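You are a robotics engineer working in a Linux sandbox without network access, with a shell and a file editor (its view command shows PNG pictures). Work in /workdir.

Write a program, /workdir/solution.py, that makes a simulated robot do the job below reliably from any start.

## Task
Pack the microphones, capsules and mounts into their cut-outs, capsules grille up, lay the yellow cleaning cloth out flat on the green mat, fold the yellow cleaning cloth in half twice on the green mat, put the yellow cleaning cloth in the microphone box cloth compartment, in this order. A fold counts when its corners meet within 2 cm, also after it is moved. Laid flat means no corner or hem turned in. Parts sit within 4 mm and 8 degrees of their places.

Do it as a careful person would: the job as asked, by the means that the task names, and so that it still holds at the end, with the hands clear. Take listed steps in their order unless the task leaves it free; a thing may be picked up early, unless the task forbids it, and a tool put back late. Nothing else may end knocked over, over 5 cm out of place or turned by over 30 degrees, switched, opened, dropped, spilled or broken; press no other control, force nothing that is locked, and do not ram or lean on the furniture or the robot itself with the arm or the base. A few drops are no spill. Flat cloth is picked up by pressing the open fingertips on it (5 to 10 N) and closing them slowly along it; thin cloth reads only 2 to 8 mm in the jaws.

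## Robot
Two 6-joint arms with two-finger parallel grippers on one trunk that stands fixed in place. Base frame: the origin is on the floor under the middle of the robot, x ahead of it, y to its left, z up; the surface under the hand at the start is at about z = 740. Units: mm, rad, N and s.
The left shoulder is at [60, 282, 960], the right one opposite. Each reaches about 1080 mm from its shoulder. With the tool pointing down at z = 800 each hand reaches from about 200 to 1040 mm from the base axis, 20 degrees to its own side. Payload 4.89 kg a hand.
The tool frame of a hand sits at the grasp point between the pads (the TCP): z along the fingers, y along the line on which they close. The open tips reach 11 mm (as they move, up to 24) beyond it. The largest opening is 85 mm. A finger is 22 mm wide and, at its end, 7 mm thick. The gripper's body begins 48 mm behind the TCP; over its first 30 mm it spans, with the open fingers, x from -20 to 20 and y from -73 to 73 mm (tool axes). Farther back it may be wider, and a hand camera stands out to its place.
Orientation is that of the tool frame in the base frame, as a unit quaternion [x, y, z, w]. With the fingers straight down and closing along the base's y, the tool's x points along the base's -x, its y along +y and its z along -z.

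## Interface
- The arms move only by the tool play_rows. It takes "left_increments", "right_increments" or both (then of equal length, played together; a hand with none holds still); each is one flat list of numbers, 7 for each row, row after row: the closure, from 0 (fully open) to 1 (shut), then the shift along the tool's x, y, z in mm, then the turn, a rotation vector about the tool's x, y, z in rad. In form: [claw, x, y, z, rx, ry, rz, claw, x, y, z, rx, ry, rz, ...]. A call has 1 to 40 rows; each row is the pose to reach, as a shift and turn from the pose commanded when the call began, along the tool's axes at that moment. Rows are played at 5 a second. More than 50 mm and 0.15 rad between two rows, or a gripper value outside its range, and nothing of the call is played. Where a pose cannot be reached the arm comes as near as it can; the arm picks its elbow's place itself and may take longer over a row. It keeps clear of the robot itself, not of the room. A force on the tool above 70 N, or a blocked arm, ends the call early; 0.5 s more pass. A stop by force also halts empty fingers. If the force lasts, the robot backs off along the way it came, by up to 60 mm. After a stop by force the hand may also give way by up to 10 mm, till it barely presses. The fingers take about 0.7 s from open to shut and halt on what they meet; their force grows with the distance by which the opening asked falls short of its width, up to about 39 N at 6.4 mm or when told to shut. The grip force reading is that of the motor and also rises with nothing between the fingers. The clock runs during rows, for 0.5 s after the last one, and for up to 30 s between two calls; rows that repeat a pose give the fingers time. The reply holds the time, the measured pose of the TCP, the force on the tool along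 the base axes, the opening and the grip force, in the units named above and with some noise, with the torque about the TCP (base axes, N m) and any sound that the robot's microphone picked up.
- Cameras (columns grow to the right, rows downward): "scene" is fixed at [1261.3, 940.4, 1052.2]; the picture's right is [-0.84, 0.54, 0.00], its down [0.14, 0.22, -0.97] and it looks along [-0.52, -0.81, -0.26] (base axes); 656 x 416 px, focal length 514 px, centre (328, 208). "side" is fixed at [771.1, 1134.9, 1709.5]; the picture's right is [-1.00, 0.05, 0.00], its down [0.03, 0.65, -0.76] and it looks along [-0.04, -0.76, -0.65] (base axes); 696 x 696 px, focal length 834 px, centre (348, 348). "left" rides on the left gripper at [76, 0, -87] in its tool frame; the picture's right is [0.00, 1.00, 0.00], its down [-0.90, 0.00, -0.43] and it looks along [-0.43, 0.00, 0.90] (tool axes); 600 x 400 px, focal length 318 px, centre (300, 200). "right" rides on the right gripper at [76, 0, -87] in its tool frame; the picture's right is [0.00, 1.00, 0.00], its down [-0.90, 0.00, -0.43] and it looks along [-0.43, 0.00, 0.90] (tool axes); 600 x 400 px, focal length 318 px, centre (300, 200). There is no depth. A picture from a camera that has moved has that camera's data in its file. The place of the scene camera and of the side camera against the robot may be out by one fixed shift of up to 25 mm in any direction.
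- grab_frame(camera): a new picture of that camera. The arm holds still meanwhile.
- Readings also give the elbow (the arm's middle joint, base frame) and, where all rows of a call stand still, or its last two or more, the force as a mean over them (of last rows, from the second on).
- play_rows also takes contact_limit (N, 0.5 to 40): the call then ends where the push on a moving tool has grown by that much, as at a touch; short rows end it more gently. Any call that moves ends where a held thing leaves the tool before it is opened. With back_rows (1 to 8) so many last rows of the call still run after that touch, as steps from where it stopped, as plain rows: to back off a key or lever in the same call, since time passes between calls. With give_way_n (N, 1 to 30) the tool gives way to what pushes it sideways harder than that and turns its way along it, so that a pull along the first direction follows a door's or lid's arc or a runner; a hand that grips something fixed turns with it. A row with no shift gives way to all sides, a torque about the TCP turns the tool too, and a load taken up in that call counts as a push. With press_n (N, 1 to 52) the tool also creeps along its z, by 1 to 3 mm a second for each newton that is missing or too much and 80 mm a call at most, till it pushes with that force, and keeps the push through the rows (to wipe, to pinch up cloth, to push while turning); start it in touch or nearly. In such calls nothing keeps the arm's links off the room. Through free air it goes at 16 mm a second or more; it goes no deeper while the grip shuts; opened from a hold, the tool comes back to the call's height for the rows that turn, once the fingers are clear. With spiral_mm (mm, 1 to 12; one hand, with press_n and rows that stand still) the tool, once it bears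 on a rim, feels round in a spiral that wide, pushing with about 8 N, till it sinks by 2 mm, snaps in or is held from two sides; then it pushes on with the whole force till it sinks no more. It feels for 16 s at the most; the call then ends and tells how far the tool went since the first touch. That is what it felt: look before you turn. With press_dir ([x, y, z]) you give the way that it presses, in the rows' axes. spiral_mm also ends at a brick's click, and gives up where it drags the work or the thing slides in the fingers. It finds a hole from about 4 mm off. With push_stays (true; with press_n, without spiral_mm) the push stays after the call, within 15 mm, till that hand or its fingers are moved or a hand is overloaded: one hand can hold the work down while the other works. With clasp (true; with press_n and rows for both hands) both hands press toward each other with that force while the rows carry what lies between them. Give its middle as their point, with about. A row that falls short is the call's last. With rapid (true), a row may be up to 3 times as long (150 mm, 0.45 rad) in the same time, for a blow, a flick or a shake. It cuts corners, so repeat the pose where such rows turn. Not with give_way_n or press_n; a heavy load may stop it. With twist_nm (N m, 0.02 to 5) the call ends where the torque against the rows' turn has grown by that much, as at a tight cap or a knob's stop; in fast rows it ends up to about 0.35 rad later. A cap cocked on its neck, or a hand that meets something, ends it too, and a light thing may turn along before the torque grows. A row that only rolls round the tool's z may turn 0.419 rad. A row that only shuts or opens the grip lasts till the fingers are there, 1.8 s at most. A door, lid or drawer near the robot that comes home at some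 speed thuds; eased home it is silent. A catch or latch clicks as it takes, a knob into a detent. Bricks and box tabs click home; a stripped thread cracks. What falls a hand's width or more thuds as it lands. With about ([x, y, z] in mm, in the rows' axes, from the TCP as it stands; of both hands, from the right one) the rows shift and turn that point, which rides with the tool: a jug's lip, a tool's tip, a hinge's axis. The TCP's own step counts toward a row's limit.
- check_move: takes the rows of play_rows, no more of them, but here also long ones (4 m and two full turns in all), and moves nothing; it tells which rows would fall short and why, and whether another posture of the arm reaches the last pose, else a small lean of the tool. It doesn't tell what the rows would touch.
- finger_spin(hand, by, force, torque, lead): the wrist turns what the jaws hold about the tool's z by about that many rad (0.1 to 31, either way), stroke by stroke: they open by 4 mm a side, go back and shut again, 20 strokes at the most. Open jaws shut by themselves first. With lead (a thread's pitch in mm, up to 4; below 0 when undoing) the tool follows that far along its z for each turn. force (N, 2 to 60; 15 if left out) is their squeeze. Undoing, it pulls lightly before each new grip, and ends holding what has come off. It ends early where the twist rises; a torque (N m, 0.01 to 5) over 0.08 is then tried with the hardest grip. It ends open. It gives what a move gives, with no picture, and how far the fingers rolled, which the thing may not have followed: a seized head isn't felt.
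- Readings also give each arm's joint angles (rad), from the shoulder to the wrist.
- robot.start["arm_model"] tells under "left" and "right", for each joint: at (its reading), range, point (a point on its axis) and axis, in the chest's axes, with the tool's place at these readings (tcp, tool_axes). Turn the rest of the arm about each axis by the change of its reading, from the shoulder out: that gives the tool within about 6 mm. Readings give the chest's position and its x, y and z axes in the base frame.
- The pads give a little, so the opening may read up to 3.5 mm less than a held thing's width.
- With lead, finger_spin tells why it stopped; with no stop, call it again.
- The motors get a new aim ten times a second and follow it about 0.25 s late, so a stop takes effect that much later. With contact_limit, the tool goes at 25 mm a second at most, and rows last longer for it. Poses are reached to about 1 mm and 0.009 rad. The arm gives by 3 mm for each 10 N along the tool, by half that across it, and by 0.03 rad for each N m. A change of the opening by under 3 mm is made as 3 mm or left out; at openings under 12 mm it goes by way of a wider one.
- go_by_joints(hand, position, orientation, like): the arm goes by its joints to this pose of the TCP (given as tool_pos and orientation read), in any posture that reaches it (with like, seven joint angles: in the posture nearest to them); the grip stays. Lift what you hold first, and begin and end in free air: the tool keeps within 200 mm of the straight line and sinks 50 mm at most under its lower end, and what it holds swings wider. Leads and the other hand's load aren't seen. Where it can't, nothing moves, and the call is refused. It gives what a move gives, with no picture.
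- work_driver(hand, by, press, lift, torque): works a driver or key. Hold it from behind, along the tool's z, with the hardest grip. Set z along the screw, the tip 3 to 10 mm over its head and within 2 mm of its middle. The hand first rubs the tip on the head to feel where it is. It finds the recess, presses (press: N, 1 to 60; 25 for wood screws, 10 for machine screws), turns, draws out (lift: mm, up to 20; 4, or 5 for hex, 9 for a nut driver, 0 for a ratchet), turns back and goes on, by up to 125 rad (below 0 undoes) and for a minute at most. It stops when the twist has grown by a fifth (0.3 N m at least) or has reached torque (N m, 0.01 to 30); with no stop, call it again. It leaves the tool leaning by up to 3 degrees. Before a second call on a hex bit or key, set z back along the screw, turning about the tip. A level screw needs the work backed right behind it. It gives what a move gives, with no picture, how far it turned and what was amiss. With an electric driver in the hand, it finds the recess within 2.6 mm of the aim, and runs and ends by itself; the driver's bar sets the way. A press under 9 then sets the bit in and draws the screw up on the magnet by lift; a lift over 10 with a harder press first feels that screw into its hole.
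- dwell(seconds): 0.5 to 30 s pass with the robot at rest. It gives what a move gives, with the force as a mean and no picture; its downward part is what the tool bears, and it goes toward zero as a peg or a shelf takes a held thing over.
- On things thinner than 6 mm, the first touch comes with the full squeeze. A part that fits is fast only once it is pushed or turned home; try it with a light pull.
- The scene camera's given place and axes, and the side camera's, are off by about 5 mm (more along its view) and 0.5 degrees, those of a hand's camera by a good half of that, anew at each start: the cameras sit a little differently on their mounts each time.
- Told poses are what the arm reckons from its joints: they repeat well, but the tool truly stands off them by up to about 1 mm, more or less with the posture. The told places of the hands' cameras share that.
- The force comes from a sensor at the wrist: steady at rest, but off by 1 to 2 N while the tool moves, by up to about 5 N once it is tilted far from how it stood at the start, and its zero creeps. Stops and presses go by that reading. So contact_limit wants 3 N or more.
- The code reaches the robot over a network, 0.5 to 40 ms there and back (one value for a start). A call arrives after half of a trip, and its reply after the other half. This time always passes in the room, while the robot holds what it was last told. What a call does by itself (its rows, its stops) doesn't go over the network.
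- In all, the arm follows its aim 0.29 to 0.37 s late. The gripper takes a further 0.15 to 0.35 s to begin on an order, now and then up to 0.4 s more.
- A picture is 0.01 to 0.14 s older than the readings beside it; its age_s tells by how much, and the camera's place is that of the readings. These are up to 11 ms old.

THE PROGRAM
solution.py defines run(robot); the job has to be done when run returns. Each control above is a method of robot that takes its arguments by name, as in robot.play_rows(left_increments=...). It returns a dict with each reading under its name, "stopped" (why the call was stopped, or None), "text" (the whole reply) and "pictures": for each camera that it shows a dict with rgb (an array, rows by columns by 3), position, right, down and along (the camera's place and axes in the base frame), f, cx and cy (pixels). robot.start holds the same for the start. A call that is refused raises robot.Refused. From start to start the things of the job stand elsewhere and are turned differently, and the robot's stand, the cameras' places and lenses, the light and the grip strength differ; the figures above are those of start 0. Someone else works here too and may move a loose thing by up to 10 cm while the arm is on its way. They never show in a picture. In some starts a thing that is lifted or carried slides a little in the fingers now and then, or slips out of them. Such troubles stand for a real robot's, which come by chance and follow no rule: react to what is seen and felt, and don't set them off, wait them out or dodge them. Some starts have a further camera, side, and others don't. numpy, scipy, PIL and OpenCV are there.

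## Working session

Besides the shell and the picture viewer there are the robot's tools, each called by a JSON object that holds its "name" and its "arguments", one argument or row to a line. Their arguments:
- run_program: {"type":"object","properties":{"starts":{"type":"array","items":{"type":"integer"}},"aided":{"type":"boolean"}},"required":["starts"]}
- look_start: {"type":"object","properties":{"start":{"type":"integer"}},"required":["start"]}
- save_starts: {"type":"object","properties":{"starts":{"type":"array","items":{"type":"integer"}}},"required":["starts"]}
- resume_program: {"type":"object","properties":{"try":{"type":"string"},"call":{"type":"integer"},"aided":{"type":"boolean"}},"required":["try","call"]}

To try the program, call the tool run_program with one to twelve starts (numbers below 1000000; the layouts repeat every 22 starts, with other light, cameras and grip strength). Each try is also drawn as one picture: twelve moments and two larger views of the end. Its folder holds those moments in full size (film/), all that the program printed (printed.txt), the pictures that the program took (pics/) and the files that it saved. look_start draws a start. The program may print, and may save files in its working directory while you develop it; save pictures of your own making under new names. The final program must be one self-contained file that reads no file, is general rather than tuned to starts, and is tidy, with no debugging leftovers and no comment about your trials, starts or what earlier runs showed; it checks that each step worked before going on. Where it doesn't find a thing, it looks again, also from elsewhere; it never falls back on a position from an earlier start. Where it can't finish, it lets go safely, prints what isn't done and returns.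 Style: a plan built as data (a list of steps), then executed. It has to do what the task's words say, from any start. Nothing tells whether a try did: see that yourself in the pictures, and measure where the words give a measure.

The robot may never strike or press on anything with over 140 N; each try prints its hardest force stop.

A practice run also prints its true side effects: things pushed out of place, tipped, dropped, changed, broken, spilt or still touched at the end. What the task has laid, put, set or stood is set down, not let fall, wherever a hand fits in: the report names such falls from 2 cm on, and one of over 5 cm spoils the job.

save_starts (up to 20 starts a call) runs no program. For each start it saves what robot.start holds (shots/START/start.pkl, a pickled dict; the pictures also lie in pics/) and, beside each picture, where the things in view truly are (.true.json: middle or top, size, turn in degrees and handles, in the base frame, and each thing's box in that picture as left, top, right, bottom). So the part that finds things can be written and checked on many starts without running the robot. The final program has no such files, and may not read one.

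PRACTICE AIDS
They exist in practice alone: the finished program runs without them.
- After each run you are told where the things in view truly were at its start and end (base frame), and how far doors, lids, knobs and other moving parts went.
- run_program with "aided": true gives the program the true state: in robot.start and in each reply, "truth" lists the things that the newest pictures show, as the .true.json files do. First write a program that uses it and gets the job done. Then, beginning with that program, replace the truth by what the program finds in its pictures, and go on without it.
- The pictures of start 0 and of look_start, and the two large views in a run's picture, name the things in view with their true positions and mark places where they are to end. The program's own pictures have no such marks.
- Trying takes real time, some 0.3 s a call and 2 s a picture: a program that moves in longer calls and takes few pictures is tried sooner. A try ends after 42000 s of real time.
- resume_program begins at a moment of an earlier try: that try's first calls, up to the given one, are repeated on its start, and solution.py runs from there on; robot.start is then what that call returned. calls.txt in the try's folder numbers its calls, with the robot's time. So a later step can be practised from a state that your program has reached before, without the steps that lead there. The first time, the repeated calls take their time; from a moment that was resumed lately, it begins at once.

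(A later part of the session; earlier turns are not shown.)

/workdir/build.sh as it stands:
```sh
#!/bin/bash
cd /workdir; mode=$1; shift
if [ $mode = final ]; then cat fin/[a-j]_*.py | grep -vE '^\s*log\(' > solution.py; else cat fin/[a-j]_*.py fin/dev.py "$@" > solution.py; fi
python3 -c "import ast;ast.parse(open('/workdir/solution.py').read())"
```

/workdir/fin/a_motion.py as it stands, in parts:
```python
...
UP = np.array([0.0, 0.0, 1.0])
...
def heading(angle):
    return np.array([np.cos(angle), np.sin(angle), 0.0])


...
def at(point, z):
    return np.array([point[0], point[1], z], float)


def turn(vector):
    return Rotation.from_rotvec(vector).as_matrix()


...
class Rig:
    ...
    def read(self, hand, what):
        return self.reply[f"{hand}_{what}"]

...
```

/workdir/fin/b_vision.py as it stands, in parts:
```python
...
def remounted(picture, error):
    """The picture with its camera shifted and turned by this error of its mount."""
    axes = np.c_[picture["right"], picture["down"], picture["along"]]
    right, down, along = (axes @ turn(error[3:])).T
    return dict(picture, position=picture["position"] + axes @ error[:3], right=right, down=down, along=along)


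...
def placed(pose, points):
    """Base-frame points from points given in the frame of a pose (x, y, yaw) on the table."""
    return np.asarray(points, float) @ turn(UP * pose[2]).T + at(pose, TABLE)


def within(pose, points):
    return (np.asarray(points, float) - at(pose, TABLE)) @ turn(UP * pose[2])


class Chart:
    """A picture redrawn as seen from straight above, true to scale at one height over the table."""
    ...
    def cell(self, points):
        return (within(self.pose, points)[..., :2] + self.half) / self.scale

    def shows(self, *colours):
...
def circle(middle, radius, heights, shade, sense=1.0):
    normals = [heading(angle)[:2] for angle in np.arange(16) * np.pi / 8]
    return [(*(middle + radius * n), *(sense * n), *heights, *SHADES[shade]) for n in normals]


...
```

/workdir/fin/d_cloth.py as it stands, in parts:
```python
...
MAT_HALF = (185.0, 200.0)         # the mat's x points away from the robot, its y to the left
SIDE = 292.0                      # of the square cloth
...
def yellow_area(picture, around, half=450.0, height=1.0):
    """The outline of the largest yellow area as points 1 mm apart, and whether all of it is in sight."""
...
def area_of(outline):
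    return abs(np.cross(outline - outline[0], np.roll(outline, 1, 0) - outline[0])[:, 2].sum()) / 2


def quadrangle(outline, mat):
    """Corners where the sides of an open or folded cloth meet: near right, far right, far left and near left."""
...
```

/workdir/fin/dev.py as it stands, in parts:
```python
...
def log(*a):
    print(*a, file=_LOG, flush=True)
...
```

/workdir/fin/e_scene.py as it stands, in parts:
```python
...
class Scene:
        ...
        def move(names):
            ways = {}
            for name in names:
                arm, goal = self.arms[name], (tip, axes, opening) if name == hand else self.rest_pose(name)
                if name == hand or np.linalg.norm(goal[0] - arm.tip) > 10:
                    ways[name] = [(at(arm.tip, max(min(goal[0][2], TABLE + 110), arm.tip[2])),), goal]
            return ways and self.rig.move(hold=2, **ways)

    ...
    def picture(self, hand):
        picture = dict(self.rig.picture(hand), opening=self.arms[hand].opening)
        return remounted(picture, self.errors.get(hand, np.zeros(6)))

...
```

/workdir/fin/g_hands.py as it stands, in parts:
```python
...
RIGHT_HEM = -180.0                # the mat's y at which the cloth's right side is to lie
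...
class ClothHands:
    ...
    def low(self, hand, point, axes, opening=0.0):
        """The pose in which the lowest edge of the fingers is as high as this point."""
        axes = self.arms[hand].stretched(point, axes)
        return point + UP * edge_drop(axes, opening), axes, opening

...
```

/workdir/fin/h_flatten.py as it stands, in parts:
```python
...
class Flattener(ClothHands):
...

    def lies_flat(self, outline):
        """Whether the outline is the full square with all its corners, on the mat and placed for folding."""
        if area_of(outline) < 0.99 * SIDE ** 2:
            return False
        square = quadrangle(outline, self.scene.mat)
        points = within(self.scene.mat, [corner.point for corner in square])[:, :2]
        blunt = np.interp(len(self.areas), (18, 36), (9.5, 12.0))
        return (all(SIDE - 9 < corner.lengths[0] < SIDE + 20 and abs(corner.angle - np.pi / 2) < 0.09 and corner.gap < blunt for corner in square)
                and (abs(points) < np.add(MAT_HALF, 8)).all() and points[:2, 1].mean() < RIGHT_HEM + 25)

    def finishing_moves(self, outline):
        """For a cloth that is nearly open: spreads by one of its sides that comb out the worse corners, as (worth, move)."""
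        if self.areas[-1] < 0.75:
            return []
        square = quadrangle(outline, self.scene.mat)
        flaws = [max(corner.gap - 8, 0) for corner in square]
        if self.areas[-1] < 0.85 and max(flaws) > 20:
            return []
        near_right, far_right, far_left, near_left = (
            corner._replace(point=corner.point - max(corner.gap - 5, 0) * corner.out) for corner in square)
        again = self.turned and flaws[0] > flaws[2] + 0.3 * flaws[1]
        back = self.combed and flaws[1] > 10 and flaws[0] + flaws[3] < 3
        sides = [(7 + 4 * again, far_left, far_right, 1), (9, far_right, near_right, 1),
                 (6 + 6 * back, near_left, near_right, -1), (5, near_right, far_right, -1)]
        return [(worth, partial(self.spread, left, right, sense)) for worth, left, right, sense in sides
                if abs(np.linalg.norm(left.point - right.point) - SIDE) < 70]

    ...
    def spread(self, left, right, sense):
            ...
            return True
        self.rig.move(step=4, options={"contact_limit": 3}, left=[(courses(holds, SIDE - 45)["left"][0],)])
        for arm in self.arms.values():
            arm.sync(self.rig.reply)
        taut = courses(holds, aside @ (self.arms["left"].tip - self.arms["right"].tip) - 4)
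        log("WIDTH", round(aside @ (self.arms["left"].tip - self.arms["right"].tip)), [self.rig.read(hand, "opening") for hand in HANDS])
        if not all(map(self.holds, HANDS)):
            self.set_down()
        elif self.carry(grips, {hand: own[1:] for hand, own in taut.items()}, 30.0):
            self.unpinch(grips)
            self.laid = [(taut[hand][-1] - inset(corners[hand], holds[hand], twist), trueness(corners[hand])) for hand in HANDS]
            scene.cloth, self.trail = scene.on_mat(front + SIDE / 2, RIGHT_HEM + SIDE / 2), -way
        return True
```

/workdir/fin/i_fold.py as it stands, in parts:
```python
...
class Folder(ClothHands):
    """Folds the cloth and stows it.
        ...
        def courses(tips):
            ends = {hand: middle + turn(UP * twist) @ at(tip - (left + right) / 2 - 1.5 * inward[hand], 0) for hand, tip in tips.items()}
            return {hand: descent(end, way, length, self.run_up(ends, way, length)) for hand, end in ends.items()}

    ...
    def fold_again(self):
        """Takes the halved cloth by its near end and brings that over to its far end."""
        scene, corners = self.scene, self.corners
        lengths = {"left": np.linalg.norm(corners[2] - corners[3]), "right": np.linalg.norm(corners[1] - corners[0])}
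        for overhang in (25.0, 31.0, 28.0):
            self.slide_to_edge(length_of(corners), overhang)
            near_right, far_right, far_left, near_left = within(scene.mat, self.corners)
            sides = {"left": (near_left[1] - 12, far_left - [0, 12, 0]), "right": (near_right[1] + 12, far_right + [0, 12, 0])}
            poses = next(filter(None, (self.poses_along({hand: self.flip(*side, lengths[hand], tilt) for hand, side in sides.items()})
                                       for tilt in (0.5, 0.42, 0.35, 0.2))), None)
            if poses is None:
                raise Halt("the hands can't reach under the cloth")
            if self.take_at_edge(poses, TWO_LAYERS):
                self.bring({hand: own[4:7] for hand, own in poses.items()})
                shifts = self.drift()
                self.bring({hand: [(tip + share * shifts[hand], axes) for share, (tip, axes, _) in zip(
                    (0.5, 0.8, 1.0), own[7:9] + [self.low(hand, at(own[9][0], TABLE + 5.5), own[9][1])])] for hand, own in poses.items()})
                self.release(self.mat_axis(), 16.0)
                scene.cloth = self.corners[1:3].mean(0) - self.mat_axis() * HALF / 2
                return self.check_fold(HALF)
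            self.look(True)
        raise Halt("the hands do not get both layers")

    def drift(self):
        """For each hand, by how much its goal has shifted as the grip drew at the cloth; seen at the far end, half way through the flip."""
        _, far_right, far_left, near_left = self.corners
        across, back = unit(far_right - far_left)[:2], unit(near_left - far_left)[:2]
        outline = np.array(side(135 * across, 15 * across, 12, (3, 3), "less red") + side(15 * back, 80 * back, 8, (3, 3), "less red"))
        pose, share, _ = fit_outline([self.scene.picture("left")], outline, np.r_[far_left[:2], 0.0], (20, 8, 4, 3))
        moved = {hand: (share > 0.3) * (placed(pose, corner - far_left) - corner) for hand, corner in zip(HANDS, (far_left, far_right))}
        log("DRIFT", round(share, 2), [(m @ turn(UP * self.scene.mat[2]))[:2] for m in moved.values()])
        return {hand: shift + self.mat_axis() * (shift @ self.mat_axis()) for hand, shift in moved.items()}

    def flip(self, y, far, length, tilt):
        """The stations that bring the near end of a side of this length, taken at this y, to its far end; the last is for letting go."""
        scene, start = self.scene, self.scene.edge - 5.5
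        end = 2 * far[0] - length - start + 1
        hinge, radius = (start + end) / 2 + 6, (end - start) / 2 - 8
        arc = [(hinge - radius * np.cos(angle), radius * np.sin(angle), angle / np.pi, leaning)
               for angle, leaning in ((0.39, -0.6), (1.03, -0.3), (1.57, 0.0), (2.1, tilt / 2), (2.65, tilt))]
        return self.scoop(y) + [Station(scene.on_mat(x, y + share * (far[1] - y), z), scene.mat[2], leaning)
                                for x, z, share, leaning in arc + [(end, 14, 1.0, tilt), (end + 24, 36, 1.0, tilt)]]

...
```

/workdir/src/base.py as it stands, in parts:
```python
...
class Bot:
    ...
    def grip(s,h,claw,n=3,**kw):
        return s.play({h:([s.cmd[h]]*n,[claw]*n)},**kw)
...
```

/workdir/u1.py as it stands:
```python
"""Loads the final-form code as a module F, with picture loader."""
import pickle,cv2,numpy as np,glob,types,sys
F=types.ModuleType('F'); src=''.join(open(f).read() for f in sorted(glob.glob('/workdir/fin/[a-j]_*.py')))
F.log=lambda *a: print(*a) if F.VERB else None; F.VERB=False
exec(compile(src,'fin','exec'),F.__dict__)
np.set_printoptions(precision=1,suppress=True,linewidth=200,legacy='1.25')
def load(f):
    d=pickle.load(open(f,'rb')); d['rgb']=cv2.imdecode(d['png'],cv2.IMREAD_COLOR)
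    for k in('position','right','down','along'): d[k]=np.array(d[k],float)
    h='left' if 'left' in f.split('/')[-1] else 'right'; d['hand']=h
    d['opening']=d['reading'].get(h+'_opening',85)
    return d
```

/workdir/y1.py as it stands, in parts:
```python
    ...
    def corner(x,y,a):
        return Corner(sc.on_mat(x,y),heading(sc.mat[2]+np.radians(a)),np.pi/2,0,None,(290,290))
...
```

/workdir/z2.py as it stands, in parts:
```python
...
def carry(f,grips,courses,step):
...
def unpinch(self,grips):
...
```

```bash
cd /workdir && cat > w9.py <<'E'
from u1 import *
err=np.r_[-1.5,.4,1.3,np.radians([-.17,.04,-.3])]; mat=np.r_[845.7,278.3,np.radians(-45)]
ims=[]
for k in (2,4,5):
    a=F.remounted(load(f'runs/046_start2283/p00{k}_left.pkl'),err); a['opening']=85
    ch=F.Chart(a,np.r_[F.placed(mat,[0,-100,0])[:2],mat[2]],130.,3.,0.4)
    im=np.clip(ch.rgb,0,255).astype(np.uint8).copy()
    for x in range(-100,131,20):
        for y in range(-220,31,20):
            c=ch.cell(F.placed(mat,[x,y,0])); cv2.circle(im,tuple(int(round(v)) for v in c),1,(255,0,0),-1)
    ims.append(im); print(k,F.within(mat,a['position']))
cv2.imwrite('v/a.jpg',np.hstack(ims)[...,::-1])
E
python3 w9.py; grep -E "STAGE|PEEK|DRIFT" runs/046_start2283/log.txt | cut -c1-260
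```

```text
2 [ -88.1 -170.9  355.9]
4 [-82.7 -13.7 250.1]
5 [-82.7 -13.7 250.1]
STAGE {'name': 'fold1', 'pic': 1, 't': 440.4, 'true': [[130.0, -43.0, 7.0], [116.0, -42.0, 9.0], [-169.0, -42.0, 4.0], [-164.0, -47.0, 1.0]], 'open': 0.5, 'top': 9.0, 'spread': 298.0, 'spread3': 298.0, 'area': 0.521, 'quad': [[-169.0, -190.0], [131.0, -189.0],
STAGE {'name': 'fold1', 'pic': 2, 't': 460.1, 'true': [[62.0, -43.0, 7.0], [49.0, -42.0, 9.0], [-236.0, -42.0, -3.0], [-223.0, -48.0, -13.0]], 'open': 0.49, 'top': 9.0, 'spread': 298.0, 'spread3': 299.0, 'area': 0.511, 'quad': [[-233.0, -189.0], [63.0, -189.0]
PEEK gripped 3 [[62.0, -43.0, 7.0], [49.0, -42.0, 9.0], [-233.0, -42.0, 19.0], [-221.0, -49.0, 8.0]] sp 295.0 [[-220.0, -54.0, 7.0], [-221.0, -177.0, 7.0]] [1.9, 1.9]
PEEK laid 4 [[62.0, -43.0, 7.0], [49.0, -42.0, 9.0], [-82.0, -42.0, 140.0], [-83.0, -48.0, 124.0]] sp 196.0 [[-83.0, -53.0, 123.0], [-80.0, -177.0, 125.0]] [1.9, 1.9]
DRIFT 0.58 [array([-0.1, -3.7]), array([-6.2, -3.7])]
PEEK gripped 6 [[62.0, -43.0, 7.0], [49.0, -42.0, 9.0], [-82.0, -42.0, 140.0], [-83.0, -48.0, 124.0]] sp 196.0 [[-83.0, -53.0, 123.0], [-80.0, -177.0, 125.0]] [1.9, 1.9]
PEEK laid 7 [[65.0, -43.0, 2.0], [52.0, -42.0, 4.0], [51.0, -45.0, 27.0], [43.0, -51.0, 14.0]] sp 29.0 [[42.0, -56.0, 12.0], [34.0, -180.0, 13.0]] [1.9, 1.9]
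PEEK down 8 [[65.0, -43.0, 2.0], [52.0, -42.0, 4.0], [51.0, -45.0, 27.0], [43.0, -51.0, 14.0]] sp 29.0 [[42.0, -56.0, 12.0], [34.0, -180.0, 13.0]] [1.9, 1.9]
PEEK released 9 [[61.0, -44.0, 1.0], [49.0, -42.0, 2.0], [64.0, -47.0, 5.0], [46.0, -52.0, 11.0]] sp 20.0 [[65.0, -56.0, 77.0], [58.0, -181.0, 79.0]] [16.0, 16.0]
STAGE {'name': 'fold2', 'pic': 10, 't': 486.7, 'true': [[61.0, -44.0, 1.0], [49.0, -42.0, 2.0], [64.0, -47.0, 5.0], [46.0, -52.0, 11.0]], 'open': 0.26, 'top': 22.0, 'spread': 18.0, 'spread3': 20.0, 'area': 0.259, 'quad': [[-92.0, -183.0], [56.0, -192.0], [62.0
STAGE {'name': 'fold2', 'pic': 11, 't': 502.2, 'true': [[-173.0, -28.0, 1.0], [-174.0, -40.0, 1.0], [-170.0, -25.0, 4.0], [-164.0, -42.0, 11.0]], 'open': 0.27, 'top': 22.0, 'spread': 18.0, 'spread3': 19.0, 'area': 0.258, 'quad': [[-172.0, -176.0], [-26.0, -175
STAGE {'name': 'fold2', 'pic': 12, 't': 519.3, 'true': [[-227.0, -42.0, -27.0], [-236.0, -54.0, -22.0], [-239.0, -40.0, -13.0], [-239.0, -55.0, -5.0]], 'open': 0.25, 'top': 12.0, 'spread': 17.0, 'spread3': 28.0, 'area': 0.241, 'quad': [[-236.0, -190.0], [-97.0
PEEK gripped 14 [[-227.0, -44.0, 15.0], [-237.0, -58.0, 23.0], [-236.0, -43.0, 24.0], [-236.0, -61.0, 24.0]] sp 21.0 [[-220.0, -58.0, 7.0], [-219.0, -176.0, 7.0]] [3.2, 3.2]
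PEEK laid 15 [[-96.0, -280.0, 31.0], [-104.0, -293.0, 42.0], [-101.0, -279.0, 43.0], [-101.0, -296.0, 43.0]] sp 20.0 [[-91.0, -294.0, 22.0], [-101.0, -411.0, 22.0]] [3.2, 3.2]
PEEK down 16 [[-96.0, -280.0, 31.0], [-104.0, -293.0, 42.0], [-101.0, -279.0, 43.0], [-101.0, -296.0, 43.0]] sp 20.0 [[-91.0, -294.0, 22.0], [-101.0, -411.0, 22.0]] [3.2, 3.2]
PEEK released 17 [[-116.0, -280.0, 16.0], [-118.0, -286.0, 17.0], [-114.0, -276.0, 23.0], [-112.0, -292.0, 27.0]] sp 17.0 [[-105.0, -293.0, 91.0], [-115.0, -410.0, 91.0]] [36.5, 36.5]
STAGE {'name': 'stowed', 'pic': 18, 't': 550.2, 'true': [[-116.0, -280.0, 16.0], [-118.0, -286.0, 17.0], [-114.0, -276.0, 23.0], [-112.0, -292.0, 27.0]], 'open': 0.27, 'top': 27.0, 'spread': 16.0, 'spread3': 17.0}
```

View /workdir/v/a.jpg

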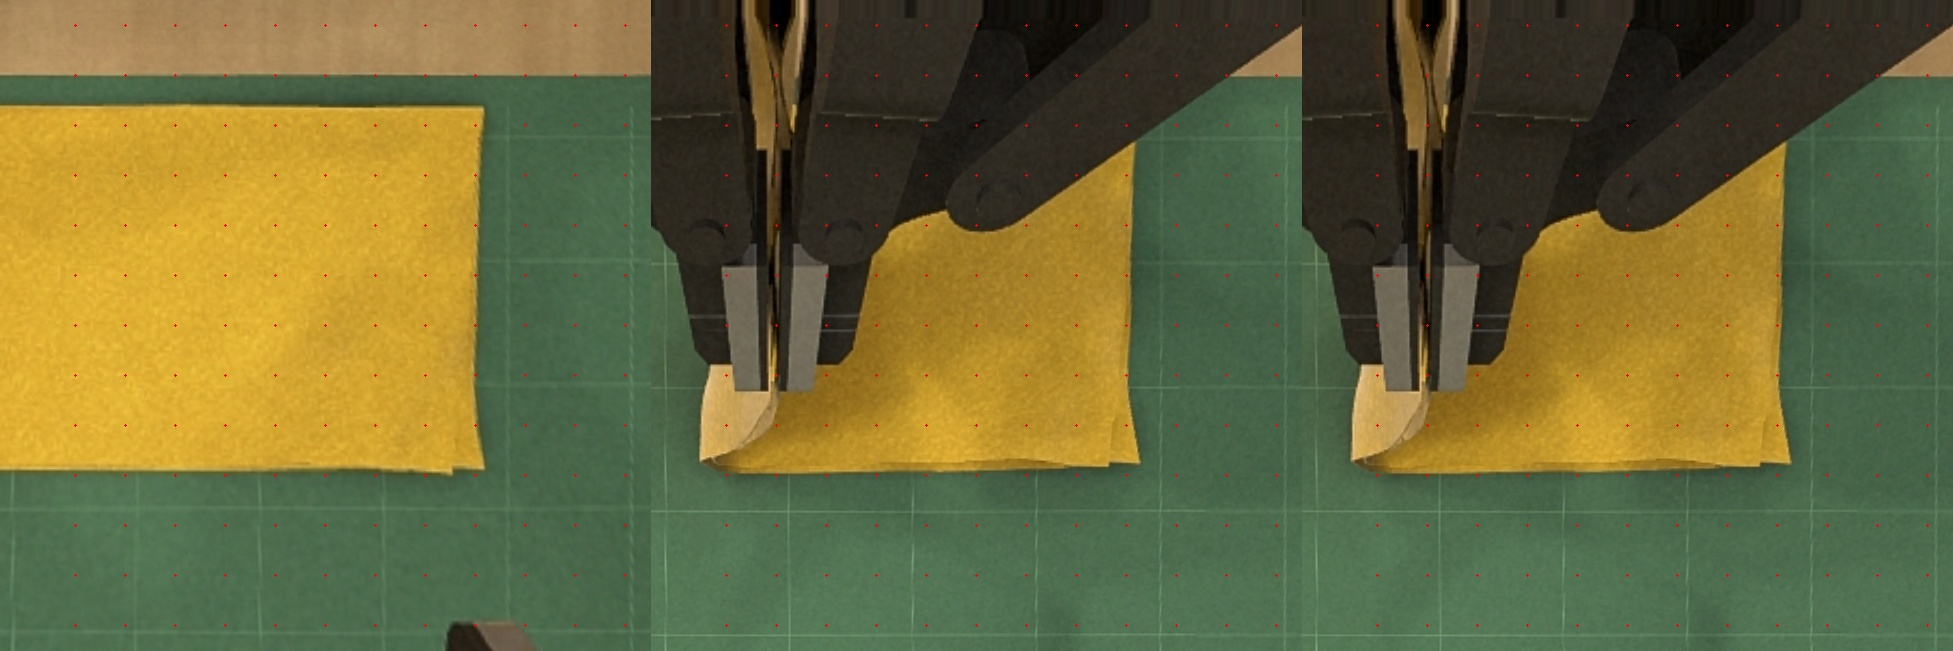

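```bash
cd /workdir && python3 w2.py 045 | cut -c1-230
```

```text
2267 p59 FLAT true sides [292. 290. 290. 292.] z [5. 1. 6. 4.] seen [299. 297. 296. 294.] gaps [6. 0. 6. 4.] off [5. 2. 9. 2.] A 1.026 0.97 10.0
       fold1 near R-L [292. -49.   0.] far R-L [287. -42.  -5.] z [1. 1. 6. 1.] MEASURED [-2.3 -0.1 -0.2  1.4] [1.1, 11.7, 3.7, 3.9]
       far: fold1 [ 59. -51.   1.] fold1 [ 56. -49.   1.] gripp [ 56. -49.   1.] laid [ 55. -47.   6.] fold2 [ 54. -47.   2.]
       fold2 [  2. -10.   1.] [0. 0. 2.] [11. -2.  1.] [ 9. -5. 11.] sp 14.0
2269 p64 FLAT true sides [294. 292. 290. 290.] z [7. 2. 2. 1.] seen [291. 299. 294. 295.] gaps [-1.  4.  2.  5.] off [1. 8. 4. 4.] A 1.019 0.97 14.0
       fold1 near R-L [292. -22.   0.] far R-L [291.   7.  -4.] z [1. 1. 5. 1.] MEASURED [ 1.6 -3.1  0.4  0.7] [1.7, 0.5, 2.4, 3.1]
       far: fold1 [ 54. -39.   1.] gripp [ 52. -39.   1.] laid [ 55. -39.   5.] fold2 [ 56. -39.   2.]
       fold2 [  3. -32.   1.] [0. 0. 2.] [ 6. -5.  2.] [-7. -5.  4.] sp 32.0
2274 p58 FLAT true sides [291. 289. 290. 288.] z [8. 1. 6. 1.] seen [290. 296. 295. 299.] gaps [2. 3. 4. 8.] off [7. 2. 5. 6.] A 1.019 0.97 12.0
       fold1 near R-L [294.  -2.   0.] far R-L [290.   2.  -9.] z [ 1.  1. 10.  1.] MEASURED [ 4.4 -1.4  3.9 -0.2] [1.9, 1.0, 5.2, 4.1]
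       far: fold1 [ 59. -45.   1.] gripp [ 59. -45.   1.] laid [ 64. -45.   4.] fold2 [ 62. -45.   1.]
       fold2 [ 2. -3.  1.] [0. 0. 1.] [1. 1. 4.] [-4.  0. 11.] sp 12.0
2275 p50 FLAT true sides [290. 261. 292. 292.] z [1. 8. 1. 1.] seen [294. 284. 294. 303.] gaps [5. 1. 3. 8.] off [ 4.  5. 18.  8.] A 1.01 0.97 14.0
       fold1 near R-L [294.   1.   0.] far R-L [287.  -1.   9.] z [ 1. 10.  1.  1.] MEASURED [ 3.5 -1.4 -0.6  2. ] [3.3, 0.2, 1.9, 6.7]
       far: fold1 [ 55. -42.  10.] gripp [ 48. -38.   8.] laid [ 51. -39.   7.] fold2 [ 50. -38.   2.]
       fold2 [ 5. -4.  1.] [0. 0. 2.] [ 9. -3. 15.] [-1. -8. 21.] sp 21.0
2276 p52 FLAT true sides [290. 283. 287. 289.] z [ 1.  7.  7. 13.] seen [298. 297. 290. 293.] gaps [ 5. -2.  3.  5.] off [ 7.  2. 13.  6.] A 1.017 0.97 13.0
       fold1 near R-L [293.   0.   1.] far R-L [288.   0.   1.] z [2. 8. 7. 1.] MEASURED [ 2.4 -0.1  4.9  0.7] [3.0, -0.5, 4.2, 4.2]
       far: fold1 [ 58. -45.   8.] fold1 [ 58. -45.   8.] fold1 [ 52. -44.   9.] gripp [ 42. -50.   8.] laid [ 47. -52.   5.] fold2 [ 47. -52.   4.]
       fold2 [2. 0. 2.] [0. 0. 4.] [19. -7.  3.] [ 6. -6. 13.] sp 20.0
2277 p53 FLAT true sides [294. 287. 288. 290.] z [3. 1. 1. 1.] seen [298. 295. 287. 299.] gaps [ 6.  5. -1.  6.] off [7. 6. 4. 4.] A 1.02 0.98 8.0
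       fold1 near R-L [284.  -5.   0.] far R-L [290.  -3.  -7.] z [1. 1. 8. 1.] MEASURED [ 3.7 -1.4  0.9 -0.4] [3.1, 1.0, 4.9, -0.3]
       far: fold1 [ 57. -46.   1.] gripp [ 57. -46.   1.] laid [ 62. -47.   3.] fold2 [ 60. -47.   1.]
       fold2 [ 3. -2.  1.] [0. 0. 1.] [5. 2. 1.] [-6.  1.  6.] sp 12.0
2282 p58 FLAT true sides [294. 286. 283. 291.] z [1. 1. 9. 5.] seen [302. 296. 294. 298.] gaps [7. 3. 5. 6.] off [ 6.  3. 10.  7.] A 1.038 0.99 9.0
       fold1 near R-L [291.   6.  -1.] far R-L [288.   7. -11.] z [ 1.  2. 13.  2.] MEASURED [1.6 1.5 2.7 2.4] [2.9, 2.1, 2.5, 7.8]
       far: fold1 [ 61. -44.   2.] gripp [ 61. -44.   2.] laid [ 59. -44.   5.] fold2 [ 59. -44.   2.]
       fold2 [-3. -2.  1.] [0. 0. 2.] [-5. -4.  4.] [-3. -5. 11.] sp 11.0
2283 p47 FLAT true sides [294. 279. 288. 291.] z [4. 1. 2. 9.] seen [291. 297. 294. 298.] gaps [3. 5. 2. 8.] off [ 2. 14.  4.  9.] A 1.018 0.96 10.0
       fold1 near R-L [294.   4.   6.] far R-L [285.  -1.   5.] z [7. 9. 4. 1.] MEASURED [ 2.8 -1.   1.8  0.5] [0.3, 1.1, -0.7, 2.0]
       far: fold1 [ 48. -42.   9.] gripp [ 48. -42.   9.] laid [ 50. -41.   4.] fold2 [ 48. -41.   2.]
       fold2 [12. -1.  1.] [0. 0. 2.] [13.  1.  5.] [-2. -5. 11.] sp 18.0
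2286 p57 FLAT true sides [290. 273. 286. 294.] z [6. 1. 1. 1.] seen [299. 283. 290. 302.] gaps [5. 3. 7. 9.] off [ 6.  4. 12.  9.] A 1.009 0.96 13.0
       fold1 near R-L [294.  -1.   0.] far R-L [286.  -4.   3.] z [1. 4. 1. 1.] MEASURED [0.1 0.6 0.6 0.3] [4.6, -1.0, 5.7, 5.4]
       far: fold1 [ 58. -47.   4.] gripp [ 51. -57.   4.] laid [ 55. -59.   3.] fold2 [ 56. -58.   2.]
       fold2 [0. 1. 1.] [0. 0. 2.] [ 5. 16.  3.] [ 5. 12.  4.] sp 17.0
2286 p69 FLAT true sides [293. 283. 286. 293.] z [7. 1. 1. 1.] seen [299. 294. 286. 299.] gaps [6. 2. 2. 6.] off [ 6.  2. 11.  6.] A 1.016 0.98 10.0
       fold1 near R-L [293.  16.   0.] far R-L [290. -17.   3.] z [1. 4. 1. 1.] MEASURED [-0.3 -6.4  5.1 11.2] [1.1, -4.9, 0.6, 10.0]
2287 p51 FLAT true sides [292. 266. 268. 294.] z [2. 1. 1. 1.] seen [298. 284. 284. 300.] gaps [8. 1. 9. 6.] off [ 7.  2. 23.  6.] A 0.993 0.95 13.0
       fold1 near R-L [294.  15.   0.] far R-L [280. -10.   0.] z [1. 1. 1. 1.] MEASURED [ 2.1 -9.6 13.1 14.5] [3.6, -5.6, 2.8, 23.3]
```

```bash
cd /workdir && cp -r fin old/fin_ctx15 && python3 - <<'E'
p='fin/h_flatten.py'; s=open(p).read()
a=s.index('    def lies_flat'); b=s.index('    def finishing_moves')
s=s[:a]+'''    def lies_flat(self, outline):
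        """Whether the outline is the full square with all its corners, on the mat and placed for folding."""
        area, shortest, bluntest = (np.interp(len(self.areas), (18, 36), limits) for limits in ((1.01, 0.995), (284, 278), (9.5, 12)))
        if area_of(outline) < area * SIDE ** 2:
            return False
        square = quadrangle(outline, self.scene.mat)
        points = within(self.scene.mat, [corner.point for corner in square])[:, :2]
        tips = np.array([outline[(outline @ corner.out).argmax()] for corner in square])
        return (all(corner.lengths[0] < SIDE + 20 and abs(corner.angle - np.pi / 2) < 0.09 and corner.gap < bluntest for corner in square)
                and np.linalg.norm(tips - np.roll(tips, 1, 0), axis=1).min() > shortest
                and (abs(points) < np.add(MAT_HALF, 8)).all() and points[:2, 1].mean() < RIGHT_HEM + 25)

'''+s[b:]
s=s.replace('''        elif self.carry(grips, {hand: own[1:] for hand, own in taut.items()}, 30.0):
            self.unpinch(grips)
''','''        elif self.carry(grips, {hand: own[1:-1] for hand, own in taut.items()}, 30.0) and self.touch_down(grips, taut, way):
            self.unpinch(grips)
''')
s+='''
    def touch_down(self, grips, courses, way):
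        """Lowers the hands inward, if they have the room, and slides them out again, so that the hanging tips are not laid under."""
        outs = {hand: heading(grip.hold.line + grip.twist) for hand, grip in grips.items()}
        self.rig.move(step=30, hold=1, **{hand: [self.low(hand, courses[hand][-1] - out * (20 + 12 * max(way @ out, 0)), grips[hand].last_axes)]
                                          for hand, out in outs.items()})
        return self.carry(grips, {hand: course[-1:] for hand, course in courses.items()}, 10.0)
'''
open(p,'w').write(s)
p='fin/i_fold.py'; s=open(p).read()
a=s.index('    def drift'); b=s.index('    def flip')
s=s[:a]+'''    def drift(self):
        """By how much the cloth has shifted as it was taken; seen at its far end, half way through the flip."""
        scene, most = self.scene, 16
        chart = Chart(scene.picture("left"), np.r_[self.corners[2, :2], scene.mat[2]], 90.0, 3.0, 1.0)
        before = cv2.fillPoly(np.zeros_like(chart.seen, np.float32), [np.int32(chart.cell(scene.last_outline).round())], 1.0)
        now = np.float32(chart.shows("yellow")) - chart.shows("green")
        shift = most - np.array(cv2.minMaxLoc(cv2.matchTemplate(before, now[most:-most, most:-most], cv2.TM_CCORR))[3])
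        log("DRIFT", shift)
        return turn(UP * scene.mat[2]) @ at(shift * (abs(shift) > 3) * (abs(shift) < most), 0)

'''+s[b:]
s=s.replace("shifts = self.drift()","shift = self.drift()").replace("share * shifts[hand]","share * shift")
open(p,'w').write(s)
E
./build.sh dev; cat u1.py; cat > w8.py <<'E'
from u1 import *
from types import SimpleNamespace as N
err=np.r_[-1.5,.4,1.3,np.radians([-.17,.04,-.3])]; mat=np.r_[845.7,278.3,np.radians(-45)]
a,b=(F.remounted(load(f'runs/046_start2283/p00{k}_left.pkl'),err) for k in(2,5)); a['opening']=85; b['opening']=0
o,_=F.yellow_area(a,F.placed(mat,[-90,-115,0]),height=3.)
c=np.array([k.point for k in F.quadrangle(o,mat)]); F.log=print
for shift in ([0,0,0],[7,9,0],[-8,5,0],[10,-12,0]):
  d=F.turn(F.UP*mat[2])@shift
  f=N(scene=N(mat=mat,picture=lambda h:b,last_outline=o-d),corners=c-d); print(shift,F.Folder.drift(f)@F.turn(F.UP*mat[2]))
E
python3 w8.py
```

```text
"""Loads the final-form code as a module F, with picture loader."""
import pickle,cv2,numpy as np,glob,types,sys
F=types.ModuleType('F'); src=''.join(open(f).read() for f in sorted(glob.glob('/workdir/fin/[a-j]_*.py')))
F.log=lambda *a: print(*a) if F.VERB else None; F.VERB=False
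exec(compile(src,'fin','exec'),F.__dict__)
np.set_printoptions(precision=1,suppress=True,linewidth=200,legacy='1.25')
def load(f):
    d=pickle.load(open(f,'rb')); d['rgb']=cv2.imdecode(d['png'],cv2.IMREAD_COLOR)
    for k in('position','right','down','along'): d[k]=np.array(d[k],float)
    h='left' if 'left' in f.split('/')[-1] else 'right'; d['hand']=h
    d['opening']=d['reading'].get(h+'_opening',85)
    return d
DRIFT [ 1 -2]
[0, 0, 0] [0. 0. 0.]
DRIFT [8 7]
[7, 9, 0] [8. 7. 0.]
DRIFT [-7  3]
[-8, 5, 0] [-7.  0.  0.]
DRIFT [ 11 -14]
[10, -12, 0] [ 11. -14.   0.]
```

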